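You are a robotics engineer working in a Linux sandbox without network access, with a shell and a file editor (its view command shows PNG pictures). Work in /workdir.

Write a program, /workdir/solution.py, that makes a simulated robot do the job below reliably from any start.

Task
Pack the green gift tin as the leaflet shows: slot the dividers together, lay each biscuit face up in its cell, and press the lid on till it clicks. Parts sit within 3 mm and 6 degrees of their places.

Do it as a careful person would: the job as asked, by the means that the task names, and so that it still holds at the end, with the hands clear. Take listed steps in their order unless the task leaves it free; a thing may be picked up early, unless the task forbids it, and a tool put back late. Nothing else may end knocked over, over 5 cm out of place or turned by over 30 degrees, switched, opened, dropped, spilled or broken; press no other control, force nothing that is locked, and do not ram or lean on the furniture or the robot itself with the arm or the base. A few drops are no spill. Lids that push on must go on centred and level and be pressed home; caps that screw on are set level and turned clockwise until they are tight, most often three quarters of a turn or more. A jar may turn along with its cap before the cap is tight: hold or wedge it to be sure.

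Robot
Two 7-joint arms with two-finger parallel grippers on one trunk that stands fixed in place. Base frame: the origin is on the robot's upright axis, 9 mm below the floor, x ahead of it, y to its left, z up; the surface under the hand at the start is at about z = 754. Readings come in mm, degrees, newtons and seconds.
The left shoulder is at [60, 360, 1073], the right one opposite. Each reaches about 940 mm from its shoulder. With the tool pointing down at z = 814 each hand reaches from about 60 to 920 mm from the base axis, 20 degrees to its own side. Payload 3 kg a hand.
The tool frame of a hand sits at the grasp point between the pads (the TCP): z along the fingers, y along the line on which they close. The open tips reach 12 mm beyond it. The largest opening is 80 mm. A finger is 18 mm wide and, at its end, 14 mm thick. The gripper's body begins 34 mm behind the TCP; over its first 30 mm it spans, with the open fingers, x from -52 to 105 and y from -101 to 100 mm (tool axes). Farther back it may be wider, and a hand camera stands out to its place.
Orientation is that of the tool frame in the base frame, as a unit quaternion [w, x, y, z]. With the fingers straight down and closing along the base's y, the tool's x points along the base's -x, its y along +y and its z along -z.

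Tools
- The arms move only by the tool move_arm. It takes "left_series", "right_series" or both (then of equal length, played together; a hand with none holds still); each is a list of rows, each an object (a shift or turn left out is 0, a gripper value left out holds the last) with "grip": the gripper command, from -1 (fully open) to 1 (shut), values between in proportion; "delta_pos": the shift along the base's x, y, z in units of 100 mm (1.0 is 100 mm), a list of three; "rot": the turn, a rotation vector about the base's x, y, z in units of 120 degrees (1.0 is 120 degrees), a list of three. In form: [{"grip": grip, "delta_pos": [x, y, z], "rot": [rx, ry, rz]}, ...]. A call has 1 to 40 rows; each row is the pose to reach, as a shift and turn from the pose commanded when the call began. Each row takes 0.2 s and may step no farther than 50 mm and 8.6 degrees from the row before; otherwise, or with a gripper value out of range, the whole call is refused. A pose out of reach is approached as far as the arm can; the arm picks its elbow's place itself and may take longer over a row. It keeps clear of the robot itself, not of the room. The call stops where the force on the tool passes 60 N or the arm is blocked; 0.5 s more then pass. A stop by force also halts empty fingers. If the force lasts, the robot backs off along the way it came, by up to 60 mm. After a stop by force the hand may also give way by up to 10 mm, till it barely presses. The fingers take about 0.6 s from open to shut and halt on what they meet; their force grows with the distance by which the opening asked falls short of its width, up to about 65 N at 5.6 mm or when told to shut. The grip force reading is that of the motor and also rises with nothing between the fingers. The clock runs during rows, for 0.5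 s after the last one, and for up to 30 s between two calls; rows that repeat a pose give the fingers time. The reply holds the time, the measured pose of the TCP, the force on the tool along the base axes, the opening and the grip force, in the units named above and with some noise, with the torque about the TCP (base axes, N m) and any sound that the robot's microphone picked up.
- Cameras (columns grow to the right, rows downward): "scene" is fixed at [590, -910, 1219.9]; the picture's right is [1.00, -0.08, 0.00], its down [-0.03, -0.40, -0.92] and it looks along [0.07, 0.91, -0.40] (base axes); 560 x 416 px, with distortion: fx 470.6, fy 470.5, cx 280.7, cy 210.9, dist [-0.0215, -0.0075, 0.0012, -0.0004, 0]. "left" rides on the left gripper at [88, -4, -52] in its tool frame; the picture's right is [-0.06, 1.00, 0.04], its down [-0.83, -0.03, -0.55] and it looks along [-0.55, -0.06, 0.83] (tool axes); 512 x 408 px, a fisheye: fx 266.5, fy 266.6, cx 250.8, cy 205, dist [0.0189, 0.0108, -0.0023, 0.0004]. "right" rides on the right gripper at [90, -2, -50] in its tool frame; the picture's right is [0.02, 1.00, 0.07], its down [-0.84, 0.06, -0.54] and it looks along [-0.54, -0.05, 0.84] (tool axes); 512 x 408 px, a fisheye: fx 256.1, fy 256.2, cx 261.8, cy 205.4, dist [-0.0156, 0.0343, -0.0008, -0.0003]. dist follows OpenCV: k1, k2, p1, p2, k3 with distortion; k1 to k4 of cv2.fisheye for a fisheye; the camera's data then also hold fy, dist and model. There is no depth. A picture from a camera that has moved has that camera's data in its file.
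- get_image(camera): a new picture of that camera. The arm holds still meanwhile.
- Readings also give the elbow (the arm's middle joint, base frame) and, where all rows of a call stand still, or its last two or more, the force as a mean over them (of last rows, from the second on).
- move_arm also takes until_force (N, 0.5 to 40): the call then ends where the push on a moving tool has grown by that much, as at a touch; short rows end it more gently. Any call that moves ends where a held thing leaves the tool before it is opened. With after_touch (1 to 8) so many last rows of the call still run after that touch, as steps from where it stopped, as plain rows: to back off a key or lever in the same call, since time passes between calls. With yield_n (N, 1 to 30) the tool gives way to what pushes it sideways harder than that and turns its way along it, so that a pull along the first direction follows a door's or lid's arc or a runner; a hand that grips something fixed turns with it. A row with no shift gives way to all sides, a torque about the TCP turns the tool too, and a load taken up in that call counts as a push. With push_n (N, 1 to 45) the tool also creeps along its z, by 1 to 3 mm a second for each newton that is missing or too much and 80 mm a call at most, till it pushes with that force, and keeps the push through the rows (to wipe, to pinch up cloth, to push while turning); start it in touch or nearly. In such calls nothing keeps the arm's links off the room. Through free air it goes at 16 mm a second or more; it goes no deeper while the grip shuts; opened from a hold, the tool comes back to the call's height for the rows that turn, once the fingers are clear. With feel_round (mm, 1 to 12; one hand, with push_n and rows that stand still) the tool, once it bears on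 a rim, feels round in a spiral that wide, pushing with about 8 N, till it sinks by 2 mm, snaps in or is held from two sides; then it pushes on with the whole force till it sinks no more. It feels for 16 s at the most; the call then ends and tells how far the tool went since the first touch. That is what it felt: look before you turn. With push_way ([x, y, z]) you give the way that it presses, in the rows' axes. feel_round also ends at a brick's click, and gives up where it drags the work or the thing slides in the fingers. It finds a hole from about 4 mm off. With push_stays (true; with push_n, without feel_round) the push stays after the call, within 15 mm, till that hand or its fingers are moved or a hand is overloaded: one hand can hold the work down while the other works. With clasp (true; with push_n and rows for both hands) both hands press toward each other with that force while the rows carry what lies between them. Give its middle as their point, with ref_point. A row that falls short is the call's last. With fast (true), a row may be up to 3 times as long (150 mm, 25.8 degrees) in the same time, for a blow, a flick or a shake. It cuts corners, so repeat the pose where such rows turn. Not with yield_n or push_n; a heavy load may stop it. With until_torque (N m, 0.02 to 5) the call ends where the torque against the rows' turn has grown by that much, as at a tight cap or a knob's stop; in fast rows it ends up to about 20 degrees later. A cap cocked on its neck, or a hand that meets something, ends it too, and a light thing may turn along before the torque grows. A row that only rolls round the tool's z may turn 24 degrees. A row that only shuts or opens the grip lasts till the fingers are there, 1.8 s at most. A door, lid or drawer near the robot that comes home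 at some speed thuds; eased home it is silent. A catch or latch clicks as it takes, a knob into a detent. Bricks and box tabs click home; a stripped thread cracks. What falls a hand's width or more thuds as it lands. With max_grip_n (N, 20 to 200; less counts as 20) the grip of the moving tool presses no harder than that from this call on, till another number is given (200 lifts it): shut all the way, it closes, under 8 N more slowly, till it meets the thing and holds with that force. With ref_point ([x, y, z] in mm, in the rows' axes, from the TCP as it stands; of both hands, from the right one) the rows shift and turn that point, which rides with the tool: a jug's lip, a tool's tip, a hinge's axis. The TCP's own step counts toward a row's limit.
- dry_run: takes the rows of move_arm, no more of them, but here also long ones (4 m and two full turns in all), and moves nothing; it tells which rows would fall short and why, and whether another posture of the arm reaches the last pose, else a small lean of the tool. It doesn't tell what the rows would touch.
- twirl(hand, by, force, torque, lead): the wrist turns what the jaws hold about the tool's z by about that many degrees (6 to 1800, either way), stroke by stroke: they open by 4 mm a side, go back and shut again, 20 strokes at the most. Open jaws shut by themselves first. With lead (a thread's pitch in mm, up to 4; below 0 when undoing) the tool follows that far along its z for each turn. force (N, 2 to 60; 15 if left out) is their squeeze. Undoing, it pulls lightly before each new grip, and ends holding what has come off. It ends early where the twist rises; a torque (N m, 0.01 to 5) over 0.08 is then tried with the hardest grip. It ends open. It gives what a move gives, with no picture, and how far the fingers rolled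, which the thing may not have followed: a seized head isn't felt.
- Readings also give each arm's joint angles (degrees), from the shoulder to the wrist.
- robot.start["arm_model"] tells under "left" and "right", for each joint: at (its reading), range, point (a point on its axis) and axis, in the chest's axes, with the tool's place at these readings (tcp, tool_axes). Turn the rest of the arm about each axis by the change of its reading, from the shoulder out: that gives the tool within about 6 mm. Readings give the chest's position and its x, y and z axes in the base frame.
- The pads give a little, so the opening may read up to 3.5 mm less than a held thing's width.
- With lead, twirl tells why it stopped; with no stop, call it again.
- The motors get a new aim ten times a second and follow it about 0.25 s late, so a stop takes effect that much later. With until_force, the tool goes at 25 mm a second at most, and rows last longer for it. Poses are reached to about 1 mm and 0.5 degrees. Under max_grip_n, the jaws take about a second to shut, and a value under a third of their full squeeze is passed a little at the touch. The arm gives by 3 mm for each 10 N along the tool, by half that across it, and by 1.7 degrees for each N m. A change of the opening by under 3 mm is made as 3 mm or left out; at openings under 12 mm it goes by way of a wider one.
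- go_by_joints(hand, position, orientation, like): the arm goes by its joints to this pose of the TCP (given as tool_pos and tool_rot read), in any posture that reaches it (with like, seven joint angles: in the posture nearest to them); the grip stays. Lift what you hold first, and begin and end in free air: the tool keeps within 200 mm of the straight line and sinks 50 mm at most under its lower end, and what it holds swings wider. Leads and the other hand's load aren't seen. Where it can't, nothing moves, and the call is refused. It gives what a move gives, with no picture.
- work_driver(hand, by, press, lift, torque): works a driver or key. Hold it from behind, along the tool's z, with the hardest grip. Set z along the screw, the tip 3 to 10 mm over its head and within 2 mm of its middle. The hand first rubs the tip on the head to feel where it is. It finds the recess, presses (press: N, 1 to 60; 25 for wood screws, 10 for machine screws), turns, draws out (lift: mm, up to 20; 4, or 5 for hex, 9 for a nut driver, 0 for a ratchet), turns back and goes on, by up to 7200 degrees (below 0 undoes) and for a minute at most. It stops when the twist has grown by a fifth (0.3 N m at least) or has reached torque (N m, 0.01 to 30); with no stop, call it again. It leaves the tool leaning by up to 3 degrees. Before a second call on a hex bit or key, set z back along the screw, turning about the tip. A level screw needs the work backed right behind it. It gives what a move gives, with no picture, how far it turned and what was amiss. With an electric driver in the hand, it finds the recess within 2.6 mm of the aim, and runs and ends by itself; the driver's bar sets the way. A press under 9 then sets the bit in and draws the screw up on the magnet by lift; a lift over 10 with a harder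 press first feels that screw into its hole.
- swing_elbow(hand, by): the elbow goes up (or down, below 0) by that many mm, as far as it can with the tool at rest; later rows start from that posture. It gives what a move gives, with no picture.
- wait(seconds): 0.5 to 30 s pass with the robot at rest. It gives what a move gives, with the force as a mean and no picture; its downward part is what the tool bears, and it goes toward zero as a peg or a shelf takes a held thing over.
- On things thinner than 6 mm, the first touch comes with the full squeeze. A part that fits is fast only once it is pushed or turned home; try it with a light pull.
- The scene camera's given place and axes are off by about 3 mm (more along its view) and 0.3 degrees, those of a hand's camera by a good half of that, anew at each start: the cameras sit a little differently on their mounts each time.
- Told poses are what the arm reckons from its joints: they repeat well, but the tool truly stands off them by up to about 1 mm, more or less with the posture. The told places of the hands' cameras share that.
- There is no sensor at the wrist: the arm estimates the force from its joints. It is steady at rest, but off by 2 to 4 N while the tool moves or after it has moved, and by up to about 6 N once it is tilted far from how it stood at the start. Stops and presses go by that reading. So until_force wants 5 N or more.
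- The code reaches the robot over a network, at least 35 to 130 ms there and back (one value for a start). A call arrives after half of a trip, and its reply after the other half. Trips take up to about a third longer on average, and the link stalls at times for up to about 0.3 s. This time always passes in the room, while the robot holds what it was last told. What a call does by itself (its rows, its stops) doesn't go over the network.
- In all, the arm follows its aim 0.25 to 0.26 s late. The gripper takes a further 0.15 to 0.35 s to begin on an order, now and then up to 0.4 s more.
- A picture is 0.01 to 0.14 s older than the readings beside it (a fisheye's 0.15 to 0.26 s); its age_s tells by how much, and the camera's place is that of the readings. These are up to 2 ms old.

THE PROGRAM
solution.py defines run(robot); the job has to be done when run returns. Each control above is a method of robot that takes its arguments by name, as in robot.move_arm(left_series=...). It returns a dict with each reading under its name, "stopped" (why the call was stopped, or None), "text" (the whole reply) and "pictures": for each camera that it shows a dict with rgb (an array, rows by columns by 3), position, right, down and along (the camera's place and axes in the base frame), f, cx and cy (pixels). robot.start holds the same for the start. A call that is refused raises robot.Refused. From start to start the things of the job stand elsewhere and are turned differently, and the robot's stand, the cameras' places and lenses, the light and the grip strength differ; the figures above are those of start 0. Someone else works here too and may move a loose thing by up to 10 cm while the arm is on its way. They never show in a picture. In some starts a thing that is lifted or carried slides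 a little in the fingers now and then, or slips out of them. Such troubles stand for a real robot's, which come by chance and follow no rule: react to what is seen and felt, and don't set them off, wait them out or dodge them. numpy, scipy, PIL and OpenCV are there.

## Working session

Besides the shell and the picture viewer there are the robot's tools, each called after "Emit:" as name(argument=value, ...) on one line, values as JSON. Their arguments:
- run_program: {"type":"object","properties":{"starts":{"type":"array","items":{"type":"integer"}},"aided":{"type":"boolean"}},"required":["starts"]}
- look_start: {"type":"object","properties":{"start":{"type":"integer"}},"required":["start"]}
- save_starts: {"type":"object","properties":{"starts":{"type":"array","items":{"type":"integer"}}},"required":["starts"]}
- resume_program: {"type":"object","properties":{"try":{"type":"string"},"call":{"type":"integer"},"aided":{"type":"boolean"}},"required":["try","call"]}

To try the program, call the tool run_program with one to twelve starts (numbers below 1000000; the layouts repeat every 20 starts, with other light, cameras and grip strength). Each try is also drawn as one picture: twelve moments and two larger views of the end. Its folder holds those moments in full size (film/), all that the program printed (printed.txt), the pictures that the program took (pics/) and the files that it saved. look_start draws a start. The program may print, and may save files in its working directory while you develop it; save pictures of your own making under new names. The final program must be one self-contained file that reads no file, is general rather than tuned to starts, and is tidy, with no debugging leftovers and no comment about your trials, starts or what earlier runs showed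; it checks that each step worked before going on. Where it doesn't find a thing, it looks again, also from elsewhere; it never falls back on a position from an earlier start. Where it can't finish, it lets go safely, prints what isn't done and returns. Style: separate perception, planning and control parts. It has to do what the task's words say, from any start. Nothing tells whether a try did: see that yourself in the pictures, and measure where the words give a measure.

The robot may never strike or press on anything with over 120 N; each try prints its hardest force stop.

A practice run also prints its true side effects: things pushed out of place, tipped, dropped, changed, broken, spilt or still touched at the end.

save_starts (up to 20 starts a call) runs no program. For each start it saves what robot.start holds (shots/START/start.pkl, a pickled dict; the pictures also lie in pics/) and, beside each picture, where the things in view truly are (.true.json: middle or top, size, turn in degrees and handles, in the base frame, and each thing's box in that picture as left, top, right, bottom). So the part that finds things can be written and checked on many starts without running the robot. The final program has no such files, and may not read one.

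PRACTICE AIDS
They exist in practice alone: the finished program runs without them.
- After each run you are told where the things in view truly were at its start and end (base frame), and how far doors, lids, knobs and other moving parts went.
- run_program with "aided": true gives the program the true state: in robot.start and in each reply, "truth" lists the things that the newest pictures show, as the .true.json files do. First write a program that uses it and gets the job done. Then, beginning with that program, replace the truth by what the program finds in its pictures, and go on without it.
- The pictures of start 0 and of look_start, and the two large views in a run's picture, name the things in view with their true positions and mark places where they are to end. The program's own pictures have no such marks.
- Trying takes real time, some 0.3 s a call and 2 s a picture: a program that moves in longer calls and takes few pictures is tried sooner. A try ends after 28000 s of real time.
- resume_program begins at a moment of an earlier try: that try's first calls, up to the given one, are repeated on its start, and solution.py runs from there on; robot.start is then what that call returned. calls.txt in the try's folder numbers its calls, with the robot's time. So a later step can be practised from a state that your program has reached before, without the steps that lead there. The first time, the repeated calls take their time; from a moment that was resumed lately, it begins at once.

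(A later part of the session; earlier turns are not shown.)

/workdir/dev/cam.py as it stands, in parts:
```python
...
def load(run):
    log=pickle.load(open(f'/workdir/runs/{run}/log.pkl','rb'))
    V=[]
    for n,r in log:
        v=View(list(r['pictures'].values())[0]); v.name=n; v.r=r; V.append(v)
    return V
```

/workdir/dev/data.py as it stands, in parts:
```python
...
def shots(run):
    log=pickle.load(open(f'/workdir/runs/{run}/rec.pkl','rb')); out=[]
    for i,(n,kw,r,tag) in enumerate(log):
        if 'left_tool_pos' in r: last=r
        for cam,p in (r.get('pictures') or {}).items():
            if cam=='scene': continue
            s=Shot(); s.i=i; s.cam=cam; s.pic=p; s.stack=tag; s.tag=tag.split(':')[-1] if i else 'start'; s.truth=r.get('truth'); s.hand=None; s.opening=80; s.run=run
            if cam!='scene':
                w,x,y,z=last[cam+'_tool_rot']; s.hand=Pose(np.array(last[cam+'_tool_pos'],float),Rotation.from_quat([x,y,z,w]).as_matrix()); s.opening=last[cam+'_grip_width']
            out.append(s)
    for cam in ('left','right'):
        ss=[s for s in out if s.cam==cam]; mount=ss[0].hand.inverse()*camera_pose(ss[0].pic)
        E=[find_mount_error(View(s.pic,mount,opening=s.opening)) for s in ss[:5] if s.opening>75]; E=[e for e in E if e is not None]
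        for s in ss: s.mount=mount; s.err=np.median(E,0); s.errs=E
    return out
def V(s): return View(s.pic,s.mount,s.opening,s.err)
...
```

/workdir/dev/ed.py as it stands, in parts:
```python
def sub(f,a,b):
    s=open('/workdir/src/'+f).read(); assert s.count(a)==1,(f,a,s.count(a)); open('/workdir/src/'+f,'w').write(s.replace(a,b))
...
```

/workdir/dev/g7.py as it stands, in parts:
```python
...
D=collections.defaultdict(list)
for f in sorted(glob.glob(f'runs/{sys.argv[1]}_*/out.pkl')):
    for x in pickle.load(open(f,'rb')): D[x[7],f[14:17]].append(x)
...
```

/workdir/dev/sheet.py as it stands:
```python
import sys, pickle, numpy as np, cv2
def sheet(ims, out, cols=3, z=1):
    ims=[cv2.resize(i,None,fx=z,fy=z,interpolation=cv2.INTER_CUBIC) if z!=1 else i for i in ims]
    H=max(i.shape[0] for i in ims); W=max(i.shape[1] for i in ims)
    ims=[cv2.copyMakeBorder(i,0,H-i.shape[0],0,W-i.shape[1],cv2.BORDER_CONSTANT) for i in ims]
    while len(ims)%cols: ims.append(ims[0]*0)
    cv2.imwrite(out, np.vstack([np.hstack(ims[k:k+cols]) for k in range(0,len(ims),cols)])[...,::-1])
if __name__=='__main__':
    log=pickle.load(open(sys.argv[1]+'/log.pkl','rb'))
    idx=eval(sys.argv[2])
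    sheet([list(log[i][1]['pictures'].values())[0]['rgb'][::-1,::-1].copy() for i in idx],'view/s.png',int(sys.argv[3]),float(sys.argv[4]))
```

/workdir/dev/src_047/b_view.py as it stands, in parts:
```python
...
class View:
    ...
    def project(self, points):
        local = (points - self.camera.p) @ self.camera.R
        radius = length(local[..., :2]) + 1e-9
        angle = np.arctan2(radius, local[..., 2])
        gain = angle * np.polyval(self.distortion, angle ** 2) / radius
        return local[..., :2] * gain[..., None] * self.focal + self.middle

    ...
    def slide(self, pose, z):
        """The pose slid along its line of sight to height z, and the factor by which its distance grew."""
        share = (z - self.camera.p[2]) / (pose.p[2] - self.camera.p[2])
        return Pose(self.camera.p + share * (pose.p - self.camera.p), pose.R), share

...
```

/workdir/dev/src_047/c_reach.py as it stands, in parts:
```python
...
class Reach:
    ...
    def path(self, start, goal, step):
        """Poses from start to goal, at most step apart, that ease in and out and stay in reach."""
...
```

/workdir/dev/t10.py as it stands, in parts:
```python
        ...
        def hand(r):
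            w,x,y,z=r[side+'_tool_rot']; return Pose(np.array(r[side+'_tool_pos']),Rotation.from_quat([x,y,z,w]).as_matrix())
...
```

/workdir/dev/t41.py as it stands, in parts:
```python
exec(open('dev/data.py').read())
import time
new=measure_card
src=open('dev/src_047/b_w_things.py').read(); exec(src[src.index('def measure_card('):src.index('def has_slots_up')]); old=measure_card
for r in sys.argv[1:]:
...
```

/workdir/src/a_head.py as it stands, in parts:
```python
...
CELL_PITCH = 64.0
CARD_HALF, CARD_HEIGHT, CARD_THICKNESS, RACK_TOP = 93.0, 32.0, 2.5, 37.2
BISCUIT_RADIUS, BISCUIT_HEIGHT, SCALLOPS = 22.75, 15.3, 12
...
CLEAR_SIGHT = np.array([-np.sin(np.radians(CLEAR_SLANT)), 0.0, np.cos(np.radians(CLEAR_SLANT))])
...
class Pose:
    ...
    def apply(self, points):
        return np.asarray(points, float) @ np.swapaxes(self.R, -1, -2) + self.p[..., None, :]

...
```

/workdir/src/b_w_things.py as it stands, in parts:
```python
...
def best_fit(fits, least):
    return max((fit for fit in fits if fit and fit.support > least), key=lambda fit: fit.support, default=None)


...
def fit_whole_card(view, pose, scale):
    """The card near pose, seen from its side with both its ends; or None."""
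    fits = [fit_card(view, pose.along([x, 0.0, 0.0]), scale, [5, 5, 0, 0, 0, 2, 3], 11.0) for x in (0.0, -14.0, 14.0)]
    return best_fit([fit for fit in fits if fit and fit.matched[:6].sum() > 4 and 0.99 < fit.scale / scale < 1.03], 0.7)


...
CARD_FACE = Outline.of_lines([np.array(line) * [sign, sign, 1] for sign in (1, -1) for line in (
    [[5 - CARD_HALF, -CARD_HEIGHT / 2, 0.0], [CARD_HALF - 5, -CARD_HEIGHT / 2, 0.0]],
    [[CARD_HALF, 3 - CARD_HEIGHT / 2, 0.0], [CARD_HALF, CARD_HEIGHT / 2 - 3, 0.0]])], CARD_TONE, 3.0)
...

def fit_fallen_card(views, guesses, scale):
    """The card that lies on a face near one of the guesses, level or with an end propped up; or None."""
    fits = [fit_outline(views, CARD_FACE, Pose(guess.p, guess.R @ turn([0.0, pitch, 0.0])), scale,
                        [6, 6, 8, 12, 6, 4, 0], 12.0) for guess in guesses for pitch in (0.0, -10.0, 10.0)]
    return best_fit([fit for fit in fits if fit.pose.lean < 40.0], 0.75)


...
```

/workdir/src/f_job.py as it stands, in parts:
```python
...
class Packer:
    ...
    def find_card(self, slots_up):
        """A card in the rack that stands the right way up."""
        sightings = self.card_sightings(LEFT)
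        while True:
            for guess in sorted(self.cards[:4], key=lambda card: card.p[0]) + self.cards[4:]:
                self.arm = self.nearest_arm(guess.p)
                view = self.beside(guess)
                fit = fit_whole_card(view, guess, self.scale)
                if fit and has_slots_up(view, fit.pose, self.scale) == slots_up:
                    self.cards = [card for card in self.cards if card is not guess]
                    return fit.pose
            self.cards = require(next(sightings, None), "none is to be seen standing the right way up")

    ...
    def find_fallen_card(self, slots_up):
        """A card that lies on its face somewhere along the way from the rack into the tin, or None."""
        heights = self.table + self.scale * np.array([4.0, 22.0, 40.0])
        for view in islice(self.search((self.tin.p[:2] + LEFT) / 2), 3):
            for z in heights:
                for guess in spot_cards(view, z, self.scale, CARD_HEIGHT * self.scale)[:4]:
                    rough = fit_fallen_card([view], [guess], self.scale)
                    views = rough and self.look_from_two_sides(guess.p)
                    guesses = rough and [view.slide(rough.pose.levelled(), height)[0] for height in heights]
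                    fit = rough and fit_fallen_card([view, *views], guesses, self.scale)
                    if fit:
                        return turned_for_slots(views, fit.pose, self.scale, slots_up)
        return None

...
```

View /workdir/view/stray2.png

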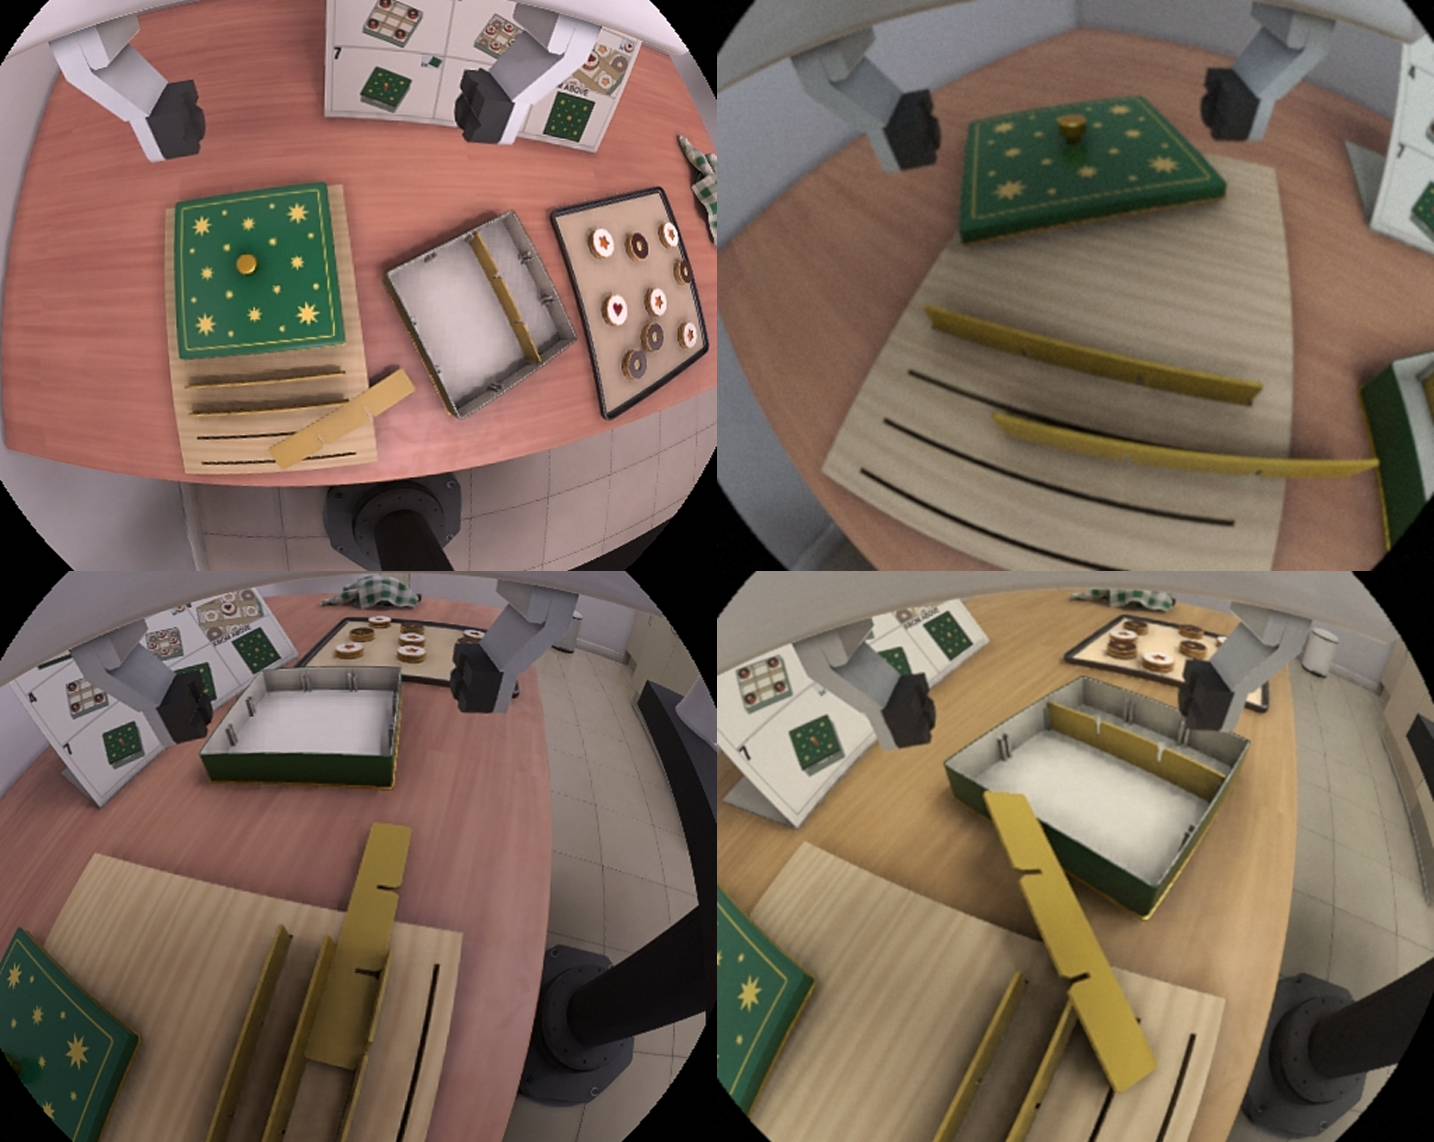

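```bash
cd /workdir && python3 - <<'E'
exec(open('dev/ed.py').read())
sub('b_w_things.py','def fit_fallen_card(views, guesses, scale):','def fit_fallen_card(views, guesses, table, scale):')
sub('b_w_things.py','''    return best_fit([fit for fit in fits if fit.pose.lean < 40.0], 0.75)''','''    return best_fit([fit for fit in fits if fit.pose.lean < 40.0
                     and fit.pose.apply(scale * CARD_FACE.points)[:, 2].min() > table - 5.0], 0.75)''')
sub('f_job.py','fit_fallen_card([view], [guess], self.scale)','fit_fallen_card([view], [guess], -np.inf, self.scale)')
sub('f_job.py','fit_fallen_card([view, *views], guesses, self.scale)','fit_fallen_card([view, *views], guesses, self.table, self.scale)')
sub('a_head.py','CARD_HALF, CARD_HEIGHT, CARD_THICKNESS, RACK_TOP = 93.0, 32.0, 2.5, 37.2','CARD_HALF, CARD_HEIGHT, CARD_THICKNESS, RACK_TOP, RACK_GROOVE = 93.0, 32.0, 2.5, 37.2, 9.0')
sub('f_job.py','''                fit = fit_whole_card(view, guess, self.scale)
''','''                out_of_groove, _ = view.slide(guess, guess.p[2] + RACK_GROOVE * self.scale)
                fit = fit_whole_card(view, guess, self.scale) or fit_whole_card(view, out_of_groove, self.scale)
''')
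E
./build.sh dev/rec.py; rm -rf dev/src_050; cp -r src dev/src_050
```

```text
1643 solution.py
```

Emit:
run_program(starts=[600,601,602,603,604,605,606,607,608,609,610,611])

```text
start 600: the program ran to its end; ended at 573 s after 362 calls; force stops 0; side effects: none; picture: runs/051_start600/film.png
truly, at the start (base frame, mm): green gift tin middle [783.0, 23.0, 774.0], turned -88.0 degrees; card divider middle [614.0, 252.0, 775.0], turned 103.0 degrees; card divider middle [646.0, 259.0, 775.0], turned 103.0 degrees; card divider middle [679.0, 267.0, 775.0], turned 103.0 degrees; card divider middle [711.0, 274.0, 775.0], turned 103.0 degrees; chocolate sandwich biscuit middle [641.0, -197.0, 766.0], turned 61.0 degrees; chocolate sandwich biscuit middle [638.0, -264.0, 766.0], turned -69.0 degrees; chocolate sandwich biscuit middle [714.0, -372.0, 766.0], turned 116.0 degrees; chocolate sandwich biscuit middle [813.0, -310.0, 766.0], turned 54.0 degrees; apricot sandwich biscuit middle [634.0, -359.0, 766.0], turned 69.0 degrees; apricot sandwich biscuit middle [723.0, -189.0, 766.0], turned 69.0 degrees; apricot sandwich biscuit middle [701.0, -294.0, 766.0], turned -163.0 degrees; apricot sandwich biscuit middle [826.0, -386.0, 766.0], turned -161.0 degrees; raspberry sandwich biscuit middle [816.0, -182.0, 766.0], turned -39.0 degrees; gift tin lid middle [844.0, 407.0, 783.0], turned 151.0 degrees; divider board middle [768.0, 288.0, 761.0], turned -77.0 degrees
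truly, at the end (base frame, mm): green gift tin middle [752.0, 31.0, 774.0], turned -88.0 degrees; gift tin lid middle [752.0, 31.0, 802.0], turned 92.0 degrees; divider board middle [769.0, 288.0, 761.0], turned -77.0 degrees; gift tin leaflet middle [1069.0, -35.0, 883.0], turned -78.0 degrees; small baking tray middle [724.0, -285.0, 760.0], turned -90.0 degrees
The tin is packed and its lid has clicked shut.

start 601: the program ran to its end; ended at 515 s after 352 calls; force stops 0; side effects: none; picture: runs/051_start601/film.png
truly, at the start (base frame, mm): green gift tin middle [636.0, -17.0, 759.0], turned -159.0 degrees; card divider middle [487.0, 231.0, 760.0], turned 93.0 degrees; card divider middle [518.0, 232.0, 760.0], turned 93.0 degrees; card divider middle [549.0, 234.0, 760.0], turned 93.0 degrees; card divider middle [580.0, 235.0, 760.0], turned 93.0 degrees; chocolate sandwich biscuit middle [531.0, -271.0, 751.0], turned -85.0 degrees; chocolate sandwich biscuit middle [564.0, -320.0, 751.0], turned 46.0 degrees; chocolate sandwich biscuit middle [657.0, -439.0, 751.0], turned 155.0 degrees; chocolate sandwich biscuit middle [705.0, -318.0, 751.0], turned -138.0 degrees; apricot sandwich biscuit middle [550.0, -422.0, 751.0], turned 74.0 degrees; apricot sandwich biscuit middle [723.0, -417.0, 751.0], turned 160.0 degrees; apricot sandwich biscuit middle [615.0, -341.0, 751.0], turned 23.0 degrees; apricot sandwich biscuit middle [713.0, -236.0, 751.0], turned 29.0 degrees; raspberry sandwich biscuit middle [615.0, -240.0, 751.0], turned -102.0 degrees; gift tin lid middle [705.0, 242.0, 770.0], turned 93.0 degrees; small baking tray middle [638.0, -324.0, 746.0], turned -80.0 degrees
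truly, at the end (base frame, mm): green gift tin middle [637.0, -19.0, 759.0], turned -159.0 degrees; gift tin lid middle [637.0, -19.0, 785.0], turned 111.0 degrees; divider board middle [636.0, 238.0, 747.0], turned -87.0 degrees; small baking tray middle [638.0, -324.0, 746.0], turned -80.0 degrees; gift tin leaflet middle [992.0, -79.0, 879.0], turned -96.0 degrees
Could not lay the chocolate biscuit in cell (-1, 1): it has moved.
The tin is packed and its lid has clicked shut.

start 602: the program ran to its end; ended at 673 s after 417 calls; force stops 0; side effects: none; picture: runs/051_start602/film.png
truly, at the start (base frame, mm): green gift tin middle [608.0, 167.0, 763.0], turned -36.0 degrees; card divider middle [482.0, 454.0, 764.0], turned 89.0 degrees; card divider middle [515.0, 453.0, 764.0], turned 89.0 degrees; card divider middle [548.0, 452.0, 764.0], turned 89.0 degrees; card divider middle [581.0, 452.0, 764.0], turned 89.0 degrees; chocolate sandwich biscuit middle [506.0, -91.0, 755.0], turned 104.0 degrees; chocolate sandwich biscuit middle [494.0, -200.0, 755.0], turned -70.0 degrees; chocolate sandwich biscuit middle [596.0, -263.0, 755.0], turned 155.0 degrees; chocolate sandwich biscuit middle [707.0, -230.0, 755.0], turned 145.0 degrees; apricot sandwich biscuit middle [516.0, -257.0, 755.0], turned 82.0 degrees; apricot sandwich biscuit middle [608.0, -140.0, 755.0], turned 135.0 degrees; apricot sandwich biscuit middle [616.0, -207.0, 755.0], turned -52.0 degrees; apricot sandwich biscuit middle [671.0, -285.0, 755.0], turned -73.0 degrees; raspberry sandwich biscuit middle [704.0, -148.0, 755.0], turned -72.0 degrees; gift tin lid middle [781.0, 521.0, 771.0], turned -125.0 degrees; small baking tray middle [607.0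, -202.0, 749.0], turned -96.0 degrees
truly, at the end (base frame, mm): green gift tin middle [609.0, 169.0, 763.0], turned -35.0 degrees; gift tin lid middle [609.0, 169.0, 791.0], turned -125.0 degrees; divider board middle [640.0, 450.0, 750.0], turned -91.0 degrees; gift tin leaflet middle [948.0, 90.0, 882.0], turned -94.0 degrees; small baking tray middle [607.0, -202.0, 749.0], turned -96.0 degrees
Could not slot in divider 3: it left the fingers.
The tin is packed and its lid has clicked shut.

start 603: the program ran to its end; ended at 568 s after 366 calls; force stops 0; side effects: none; picture: runs/051_start603/film.png
truly, at the start (base frame, mm): green gift tin middle [664.0, -46.0, 772.0], turned 29.0 degrees; card divider middle [535.0, 230.0, 773.0], turned 103.0 degrees; card divider middle [567.0, 237.0, 773.0], turned 103.0 degrees; card divider middle [600.0, 245.0, 773.0], turned 103.0 degrees; card divider middle [632.0, 252.0, 773.0], turned 103.0 degrees; chocolate sandwich biscuit middle [564.0, -243.0, 764.0], turned -26.0 degrees; chocolate sandwich biscuit middle [539.0, -306.0, 764.0], turned 117.0 degrees; chocolate sandwich biscuit middle [608.0, -432.0, 764.0], turned 171.0 degrees; chocolate sandwich biscuit middle [678.0, -338.0, 764.0], turned 104.0 degrees; apricot sandwich biscuit middle [497.0, -395.0, 763.0], turned -179.0 degrees; apricot sandwich biscuit middle [643.0, -255.0, 763.0], turned 174.0 degrees; apricot sandwich biscuit middle [604.0, -353.0, 763.0], turned 100.0 degrees; apricot sandwich biscuit middle [679.0, -447.0, 763.0], turned 94.0 degrees; raspberry sandwich biscuit middle [709.0, -282.0, 763.0], turned -153.0 degrees; gift tin lid middle [815.0, 361.0, 780.0], turned -50.0 degrees; small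 baking tray middle [615.0, -336.0, 758.0], turned -98.0 degrees
truly, at the end (base frame, mm): green gift tin middle [662.0, -54.0, 772.0], turned 28.0 degrees; gift tin lid middle [662.0, -54.0, 800.0], turned -62.0 degrees; gift tin leaflet middle [986.0, -109.0, 875.0], turned -84.0 degrees; small baking tray middle [615.0, -336.0, 758.0], turned -98.0 degrees; divider board middle [691.0, 265.0, 759.0], turned -77.0 degrees
The tin is packed and its lid has clicked shut.

start 604: the program ran to its end; ended at 766 s after 429 calls; force stops 0; side effects: none; picture: runs/051_start604/film.png
truly, at the start (base frame, mm): green gift tin middle [758.0, 178.0, 762.0], turned 26.0 degrees; card divider middle [568.0, 475.0, 763.0], turned 94.0 degrees; card divider middle [602.0, 478.0, 763.0], turned 94.0 degrees; card divider middle [637.0, 480.0, 763.0], turned 94.0 degrees; card divider middle [671.0, 483.0, 763.0], turned 94.0 degrees; chocolate sandwich biscuit middle [666.0, -89.0, 753.0], turned 24.0 degrees; chocolate sandwich biscuit middle [715.0, -136.0, 753.0], turned -87.0 degrees; chocolate sandwich biscuit middle [810.0, -191.0, 753.0], turned -66.0 degrees; chocolate sandwich biscuit middle [864.0, -110.0, 753.0], turned 16.0 degrees; apricot sandwich biscuit middle [707.0, -229.0, 753.0], turned -150.0 degrees; apricot sandwich biscuit middle [846.0, 9.0, 753.0], turned 87.0 degrees; apricot sandwich biscuit middle [790.0, -105.0, 753.0], turned -54.0 degrees; apricot sandwich biscuit middle [910.0, -157.0, 753.0], turned 3.0 degrees; raspberry sandwich biscuit middle [744.0, -64.0, 753.0], turned 116.0 degrees; gift tin lid middle [819.0, 586.0, 773.0], turned -7.0 degrees; small baking tray middle [784.0, -125.0, 747.0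], turned -69.0 degrees
truly, at the end (base frame, mm): green gift tin middle [688.0, 137.0, 762.0], turned 26.0 degrees; gift tin lid middle [688.0, 137.0, 792.0], turned -64.0 degrees; small baking tray middle [784.0, -125.0, 747.0], turned -69.0 degrees; gift tin leaflet middle [1072.0, 168.0, 871.0], turned -84.0 degrees; divider board middle [733.0, 488.0, 749.0], turned -86.0 degrees
Could not lay the apricot biscuit in cell (1, 0): it has moved.
The tin is packed and its lid has clicked shut.

start 605: the program ran to its end; ended at 697 s after 416 calls; force stops 0; side effects: none; picture: runs/051_start605/film.png
truly, at the start (base frame, mm): green gift tin middle [780.0, -52.0, 762.0], turned 83.0 degrees; card divider middle [613.0, 234.0, 763.0], turned -84.0 degrees; card divider middle [648.0, 238.0, 763.0], turned 96.0 degrees; card divider middle [683.0, 242.0, 763.0], turned 96.0 degrees; card divider middle [717.0, 246.0, 763.0], turned 96.0 degrees; chocolate sandwich biscuit middle [677.0, -332.0, 753.0], turned -128.0 degrees; chocolate sandwich biscuit middle [582.0, -415.0, 753.0], turned -21.0 degrees; chocolate sandwich biscuit middle [650.0, -519.0, 753.0], turned 124.0 degrees; chocolate sandwich biscuit middle [790.0, -333.0, 753.0], turned -167.0 degrees; apricot sandwich biscuit middle [574.0, -494.0, 752.0], turned 165.0 degrees; apricot sandwich biscuit middle [617.0, -349.0, 752.0], turned 140.0 degrees; apricot sandwich biscuit middle [667.0, -446.0, 752.0], turned -124.0 degrees; apricot sandwich biscuit middle [760.0, -512.0, 752.0], turned -108.0 degrees; raspberry sandwich biscuit middle [749.0, -443.0, 752.0], turned -101.0 degrees; gift tin lid middle [904.0, 331.0, 772.0], turned 154.0 degrees; small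 baking tray middle [683.0, -432.0, 746.0], turned -97.0 degrees
truly, at the end (base frame, mm): green gift tin middle [715.0, -22.0, 762.0], turned 83.0 degrees; gift tin lid middle [715.0, -22.0, 792.0], turned 173.0 degrees; gift tin leaflet middle [1022.0, -137.0, 879.0], turned -92.0 degrees; divider board middle [780.0, 253.0, 748.0], turned -84.0 degrees; small baking tray middle [683.0, -433.0, 746.0], turned -97.0 degrees
Could not lay the chocolate biscuit in cell (1, 1): it has moved.
The tin is packed and its lid has clicked shut.

start 606: the program ran to its end; ended at 634 s after 392 calls; force stops 0; side effects: none; picture: runs/051_start606/film.png
truly, at the start (base frame, mm): green gift tin middle [662.0, -14.0, 759.0], turned 14.0 degrees; card divider middle [476.0, 244.0, 760.0], turned 93.0 degrees; card divider middle [509.0, 245.0, 760.0], turned 93.0 degrees; card divider middle [542.0, 247.0, 760.0], turned 93.0 degrees; card divider middle [575.0, 248.0, 760.0], turned 93.0 degrees; chocolate sandwich biscuit middle [524.0, -263.0, 751.0], turned 107.0 degrees; chocolate sandwich biscuit middle [556.0, -316.0, 751.0], turned -83.0 degrees; chocolate sandwich biscuit middle [619.0, -431.0, 751.0], turned 141.0 degrees; chocolate sandwich biscuit middle [738.0, -328.0, 751.0], turned 166.0 degrees; apricot sandwich biscuit middle [736.0, -254.0, 751.0], turned 106.0 degrees; apricot sandwich biscuit middle [631.0, -244.0, 751.0], turned -48.0 degrees; apricot sandwich biscuit middle [626.0, -355.0, 751.0], turned 57.0 degrees; apricot sandwich biscuit middle [696.0, -423.0, 751.0], turned 116.0 degrees; raspberry sandwich biscuit middle [546.0, -418.0, 751.0], turned 86.0 degrees; gift tin lid middle [707.0, 254.0,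 771.0], turned 93.0 degrees; small baking tray middle [638.0, -338.0, 746.0], turned -94.0 degrees
truly, at the end (base frame, mm): green gift tin middle [662.0, -15.0, 759.0], turned 15.0 degrees; gift tin lid middle [662.0, -15.0, 787.0], turned 105.0 degrees; gift tin leaflet middle [973.0, -26.0, 874.0], turned -87.0 degrees; divider board middle [634.0, 251.0, 746.0], turned -87.0 degrees; small baking tray middle [638.0, -338.0, 746.0], turned -94.0 degrees; marble tree stand middle [681.0, 22.0, 575.0], turned -66.0 degrees
The tin is packed and its lid has clicked shut.

start 607: the program ran to its end; ended at 571 s after 370 calls; force stops 0; side effects: none; picture: runs/051_start607/film.png
truly, at the start (base frame, mm): green gift tin middle [558.0, 169.0, 769.0], turned 0.0 degrees; card divider middle [404.0, 444.0, 770.0], turned 106.0 degrees; card divider middle [435.0, 452.0, 770.0], turned 105.0 degrees; card divider middle [466.0, 460.0, 770.0], turned 105.0 degrees; card divider middle [496.0, 469.0, 770.0], turned 105.0 degrees; chocolate sandwich biscuit middle [502.0, -92.0, 762.0], turned -115.0 degrees; chocolate sandwich biscuit middle [502.0, -153.0, 762.0], turned -42.0 degrees; chocolate sandwich biscuit middle [631.0, -225.0, 762.0], turned 10.0 degrees; chocolate sandwich biscuit middle [599.0, -147.0, 762.0], turned 11.0 degrees; apricot sandwich biscuit middle [530.0, -269.0, 761.0], turned -71.0 degrees; apricot sandwich biscuit middle [599.0, -42.0, 761.0], turned 1.0 degrees; apricot sandwich biscuit middle [690.0, -147.0, 761.0], turned 18.0 degrees; apricot sandwich biscuit middle [709.0, -56.0, 761.0], turned -46.0 degrees; raspberry sandwich biscuit middle [701.0, -215.0, 761.0], turned 149.0 degrees; gift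 tin lid middle [622.0, 486.0, 781.0], turned 106.0 degrees; small baking tray middle [617.0, -145.0, 756.0], turned -82.0 degrees
truly, at the end (base frame, mm): green gift tin middle [554.0, 169.0, 769.0], turned -1.0 degrees; gift tin lid middle [554.0, 169.0, 797.0], turned 90.0 degrees; gift tin leaflet middle [901.0, 173.0, 885.0], turned -84.0 degrees; divider board middle [551.0, 484.0, 757.0], turned -75.0 degrees; small baking tray middle [617.0, -145.0, 756.0], turned -82.0 degrees
Could not lay the chocolate biscuit in cell (-1, -1): it has moved.
The tin is packed and its lid has clicked shut.

start 608: the program ran to its end; ended at 542 s after 362 calls; force stops 0; side effects: none; picture: runs/051_start608/film.png
truly, at the start (base frame, mm): green gift tin middle [674.0, 2.0, 761.0], turned -165.0 degrees; card divider middle [463.0, 302.0, 762.0], turned 100.0 degrees; card divider middle [495.0, 308.0, 762.0], turned 100.0 degrees; card divider middle [526.0, 313.0, 762.0], turned 100.0 degrees; card divider middle [557.0, 318.0, 762.0], turned 100.0 degrees; chocolate sandwich biscuit middle [517.0, -213.0, 754.0], turned -165.0 degrees; chocolate sandwich biscuit middle [549.0, -318.0, 754.0], turned -107.0 degrees; chocolate sandwich biscuit middle [662.0, -360.0, 754.0], turned 113.0 degrees; chocolate sandwich biscuit middle [735.0, -293.0, 754.0], turned -25.0 degrees; apricot sandwich biscuit middle [546.0, -374.0, 753.0], turned 98.0 degrees; apricot sandwich biscuit middle [627.0, -227.0, 753.0], turned -168.0 degrees; apricot sandwich biscuit middle [643.0, -291.0, 753.0], turned 108.0 degrees; apricot sandwich biscuit middle [724.0, -210.0, 753.0], turned 167.0 degrees; raspberry sandwich biscuit middle [734.0,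 -382.0, 753.0], turned -57.0 degrees; gift tin lid middle [719.0, 442.0, 769.0], turned -87.0 degrees; small baking tray middle [637.0, -284.0, 748.0], turned -82.0 degrees
truly, at the end (base frame, mm): green gift tin middle [673.0, 0.0, 761.0], turned -166.0 degrees; gift tin lid middle [673.0, 0.0, 788.0], turned -76.0 degrees; gift tin leaflet middle [926.0, -15.0, 865.0], turned -98.0 degrees; small baking tray middle [637.0, -284.0, 748.0], turned -82.0 degrees; divider board middle [613.0, 328.0, 749.0], turned -80.0 degrees; marble tree stand middle [617.0, 27.0, 580.0], turned -29.0 degrees
The tin is packed and its lid has clicked shut.

start 609: the program ran to its end; ended at 607 s after 380 calls; force stops 0; side effects: none; picture: runs/051_start609/film.png
truly, at the start (base frame, mm): green gift tin middle [718.0, 81.0, 773.0], turned 120.0 degrees; card divider middle [452.0, 329.0, 774.0], turned -80.0 degrees; card divider middle [482.0, 334.0, 774.0], turned 100.0 degrees; card divider middle [513.0, 339.0, 774.0], turned 100.0 degrees; card divider middle [543.0, 344.0, 774.0], turned 100.0 degrees; chocolate sandwich biscuit middle [679.0, -233.0, 766.0], turned 41.0 degrees; chocolate sandwich biscuit middle [653.0, -173.0, 766.0], turned 152.0 degrees; chocolate sandwich biscuit middle [751.0, -316.0, 766.0], turned -68.0 degrees; chocolate sandwich biscuit middle [735.0, -228.0, 766.0], turned -70.0 degrees; apricot sandwich biscuit middle [551.0, -228.0, 765.0], turned 25.0 degrees; apricot sandwich biscuit middle [562.0, -342.0, 765.0], turned -43.0 degrees; apricot sandwich biscuit middle [764.0, -149.0, 765.0], turned -4.0 degrees; apricot sandwich biscuit middle [564.0, -168.0, 765.0], turned 36.0 degrees; raspberry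 sandwich biscuit middle [640.0, -316.0, 765.0], turned -117.0 degrees; gift tin lid middle [660.0, 359.0, 784.0], turned -172.0 degrees; small baking tray middle [662.0, -240.0, 760.0], turned -96.0 degrees
truly, at the end (base frame, mm): green gift tin middle [718.0, 80.0, 773.0], turned 120.0 degrees; gift tin lid middle [718.0, 80.0, 799.0], turned -150.0 degrees; gift tin leaflet middle [975.0, 45.0, 880.0], turned -99.0 degrees; divider board middle [596.0, 354.0, 761.0], turned -80.0 degrees; small baking tray middle [662.0, -240.0, 760.0], turned -96.0 degrees
The tin is packed and its lid has clicked shut.

start 610: the program ran to its end; ended at 901 s after 491 calls; force stops 0; side effects: none; picture: runs/051_start610/film.png
truly, at the start (base frame, mm): green gift tin middle [760.0, 107.0, 757.0], turned 86.0 degrees; card divider middle [518.0, 371.0, 758.0], turned 87.0 degrees; card divider middle [551.0, 369.0, 758.0], turned 87.0 degrees; card divider middle [584.0, 367.0, 758.0], turned 87.0 degrees; card divider middle [617.0, 365.0, 758.0], turned 87.0 degrees; chocolate sandwich biscuit middle [597.0, -176.0, 749.0], turned -118.0 degrees; chocolate sandwich biscuit middle [574.0, -292.0, 749.0], turned -16.0 degrees; chocolate sandwich biscuit middle [688.0, -388.0, 749.0], turned 45.0 degrees; chocolate sandwich biscuit middle [797.0, -275.0, 749.0], turned 154.0 degrees; apricot sandwich biscuit middle [570.0, -360.0, 749.0], turned -44.0 degrees; apricot sandwich biscuit middle [696.0, -201.0, 749.0], turned -83.0 degrees; apricot sandwich biscuit middle [681.0, -267.0, 749.0], turned 103.0 degrees; apricot sandwich biscuit middle [790.0, -377.0, 749.0], turned -101.0 degrees; raspberry sandwich biscuit middle [775.0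, -165.0, 749.0], turned 146.0 degrees; gift tin lid middle [783.0, 424.0, 768.0], turned -33.0 degrees; divider board middle [677.0, 362.0, 744.0], turned -93.0 degrees
truly, at the end (base frame, mm): green gift tin middle [728.0, 86.0, 757.0], turned 87.0 degrees; gift tin lid middle [728.0, 86.0, 785.0], turned -93.0 degrees; gift tin leaflet middle [1030.0, 89.0, 866.0], turned -88.0 degrees; divider board middle [674.0, 362.0, 744.0], turned -93.0 degrees; small baking tray middle [692.0, -273.0, 743.0], turned -89.0 degrees
Could not slot in divider 2: it left the fingers.
Could not lay the apricot biscuit in cell (0, 1): it has moved.
The tin is packed and its lid has clicked shut.

start 611: the program ran to its end; ended at 575 s after 369 calls; force stops 0; side effects: none; picture: runs/051_start611/film.png
truly, at the start (base frame, mm): green gift tin middle [661.0, 91.0, 762.0], turned -100.0 degrees; card divider middle [521.0, 350.0, 763.0], turned 97.0 degrees; card divider middle [553.0, 354.0, 763.0], turned 97.0 degrees; card divider middle [586.0, 359.0, 763.0], turned 97.0 degrees; card divider middle [618.0, 363.0, 763.0], turned 97.0 degrees; chocolate sandwich biscuit middle [661.0, -267.0, 754.0], turned 33.0 degrees; chocolate sandwich biscuit middle [774.0, -314.0, 754.0], turned -121.0 degrees; chocolate sandwich biscuit middle [683.0, -368.0, 754.0], turned -74.0 degrees; chocolate sandwich biscuit middle [753.0, -188.0, 754.0], turned -4.0 degrees; apricot sandwich biscuit middle [772.0, -246.0, 754.0], turned -168.0 degrees; apricot sandwich biscuit middle [693.0, -173.0, 754.0], turned -160.0 degrees; apricot sandwich biscuit middle [595.0, -170.0, 754.0], turned -6.0 degrees; apricot sandwich biscuit middle [610.0, -350.0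, 754.0], turned -26.0 degrees; raspberry sandwich biscuit middle [588.0, -294.0, 754.0], turned -87.0 degrees; gift tin lid middle [825.0, 455.0, 770.0], turned -174.0 degrees; divider board middle [675.0, 370.0, 749.0], turned -83.0 degrees
truly, at the end (base frame, mm): green gift tin middle [662.0, 90.0, 762.0], turned -99.0 degrees; gift tin lid middle [662.0, 90.0, 789.0], turned 171.0 degrees; divider board middle [675.0, 370.0, 749.0], turned -83.0 degrees; gift tin leaflet middle [1037.0, 72.0, 881.0], turned -79.0 degrees; small baking tray middle [680.0, -264.0, 748.0], turned -88.0 degrees
Could not lay the chocolate biscuit in cell (1, -1): it has moved.
The tin is packed and its lid has clicked shut.
```

```bash
cd /workdir && cat > dev/chk.py <<'E'
exec(open('dev/data.py').read())
ims=[]
for d in sorted(glob.glob(f'runs/{sys.argv[1]}_*')):
    r=os.path.basename(d); N=open(d+'/notes.txt').read().split('\n')
    print(r[4:],[l for l in N if '] cells' in l][-1],'|',[l for l in N if '] lid' in l][-1:],'rubs',sum('RUB' in l for l in N), [l.split('] ',1)[1][:60] for l in N if 'FALLEN' in l])
    L=pickle.load(open(d+'/rec.pkl','rb')); print('    heard',Counter(str(l[2]['heard'])[:40] for l in L if l[2].get('heard')).most_common())
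    s=[s for s in shots(r) if 'view_tin<inspect_cells' in s.stack][-1]; v=V(s); c=v.project(v.camera.p+v.hand.R@CLEAR_SIGHT*230).astype(int)
    im=cv2.copyMakeBorder(s.pic['rgb'],150,150,150,150,0)[c[1]+15:c[1]+285,c[0]+15:c[0]+285][::-1,::-1].copy(); cv2.putText(im,r[9:],(3,14),0,.5,(255,255,0)); ims.append(im)
sheet(ims,'view/chk.png',4,1.45)
E
python3 dev/chk.py 051; grep -hE "FALLEN|STEP slot|lower stand|seated|left the" runs/051_start602/notes.txt runs/051_start610/notes.txt | cut -c1-200
```

```text
start600 [335] cells c2.0/0 c0.4/0 c1.1/-0 c1.0/0 a0.2/-1 a1.3/1 a0.7/-1 a1.0/1 r0.7/0 | ['[362] lid [-0.33  0.16  2.77] -0.14 0.21 1.0'] rubs 0 []
    heard [('snap', 1)]
start601 [329] cells c2.0/-1 c0.5/-0 c0.9/-2 c1.5/0 a0.8/-0 a1.7/-1 a1.6/-0 a1.4/-0 r0.5/1 | ['[352] lid [-0.43  0.06  1.96] 0.29 0.38 0.98'] rubs 0 []
    heard [('snap', 1)]
start602 [389] cells c1.4/1 c1.2/-0 c0.9/-0 c0.9/-3 a0.7/-0 a0.6/0 a1.2/-0 a0.5/4 r0.6/-0 | ['[417] lid [1.24 1.38 2.75] -0.09 0.09 1.0'] rubs 0 ['FALLEN None []']
    heard [('snap', 1)]
start603 [343] cells c0.2/1 c0.8/0 c0.8/1 c0.2/0 a0.5/0 a1.2/-0 a0.0/-0 a0.7/-1 r0.7/0 | ['[366] lid [-0.54 -1.63  3.37] -0.09 0.32 1.0'] rubs 0 []
    heard [('snap', 1)]
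start604 [402] cells c1.2/-1 c0.4/0 c2.0/-0 c1.7/0 a1.3/-1 a0.7/0 a0.5/-0 a0.4/0 r1.1/-0 | ['[429] lid [ 0.06 -0.4   3.31] -0.12 0.27 1.0'] rubs 0 []
    heard [('snap', 1)]
start605 [388] cells c1.7/-1 c0.7/-0 c0.8/-0 c0.7/1 a0.9/1 a0.4/0 a0.8/0 a0.6/-0 r0.5/-0 | ['[416] lid [0.06 0.4  4.01] -0.12 0.16 1.0'] rubs 0 []
    heard [('snap', 1)]
start606 [363] cells c1.2/-1 c0.1/0 c1.0/-0 c0.8/-1 a0.4/0 a0.9/0 a0.7/-0 a0.8/-1 r0.3/0 | ['[392] lid [-0.25 -0.63  3.62] 0.03 0.45 0.96'] rubs 0 []
    heard [('snap', 1)]
start607 [347] cells c0.3/-1 c0.6/1 c0.4/1 c0.9/-0 a0.9/0 a0.5/0 a0.7/1 a0.5/-0 r0.7/0 | ['[370] lid [-0.68  0.46  3.2 ] 0.08 0.24 1.0'] rubs 0 []
    heard [('snap', 1)]
start608 [336] cells c0.5/-2 c0.5/-1 c0.8/0 c0.5/1 a1.1/0 a0.3/-0 a0.2/-1 a1.1/0 r0.3/-0 | ['[362] lid [ 0.22 -1.79  2.08] -0.06 0.21 1.0'] rubs 0 []
    heard [('snap', 1)]
start609 [353] cells c0.3/-1 c0.8/1 c1.9/1 c1.4/1 a1.8/0 a1.7/1 a0.5/-1 a0.7/-1 r0.7/-1 | ['[380] lid [ 0.28 -0.77  2.36] -0.18 0.54 0.95'] rubs 1 []
    heard [('snap', 1)]
start610 [463] cells c0.3/1 c1.2/0 c0.2/-1 c1.2/1 a0.9/-0 a1.2/1 a0.5/-1 a0.6/0 r0.6/-0 | ['[491] lid [0.92 0.14 2.65] 0.04 0.35 1.0'] rubs 1 ['FALLEN None []']
    heard [('snap', 1)]
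start611 [342] cells c1.6/-0 c1.9/-1 c1.2/-1 c1.2/-3 a1.7/1 a0.9/-0 a1.1/-0 a0.5/1 r0.9/0 | ['[369] lid [-1.29 -0.93  2.68] 0.07 0.1 1.0'] rubs 0 []
    heard [('snap', 1)]
[61] seated True [ 92.99   0.14  -0.66 -93.01   0.55  -0.76]
[61] STEP slot in divider 1 True t 104.6
[97] seated True [ 92.69  -0.39   0.27 -93.31   0.21   0.35]
[97] STEP slot in divider 2 True t 147.4
[110] !! <genexpr><_follow<move<insert_card<slot_card stopped in row 5 (left hand): the held thing left the tool; the commanded pose is now the measured one None []
[111] STEP slot in divider 3 False t 167.4
[118] seated False None
[140] FALLEN None []
[176] seated True [ 92.66   0.9   -0.41 -93.33   0.56  -1.37]
[176] STEP slot in divider 3 True t 284.9
[210] seated True [ 92.82   0.94  -0.53 -93.18   0.43  -1.02]
[210] STEP slot in divider 4 True t 326.0
[73] seated True [ 93.05   0.12  -1.07 -92.95  -0.41  -1.02]
[73] STEP slot in divider 1 True t 140.7
[84] !! <genexpr><_follow<move<travel<go<insert_card<slot_card stopped in row 3 (left hand): the held thing left the tool; the commanded pose is now the measured one None []
[85] STEP slot in divider 2 False t 161.6
[91] seated False None
[129] FALLEN None []
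[168] seated True [ 92.85  -0.17  -0.29 -93.15  -0.77  -0.82]
[168] STEP slot in divider 2 True t 328.1
[206] seated True [ 92.94   0.48   0.1  -93.06   0.46  -0.39]
[206] STEP slot in divider 3 True t 376.4
[248] seated True [ 92.65   0.15   0.7  -93.35  -0.1    0.37]
[248] STEP slot in divider 4 True t 429.7
```

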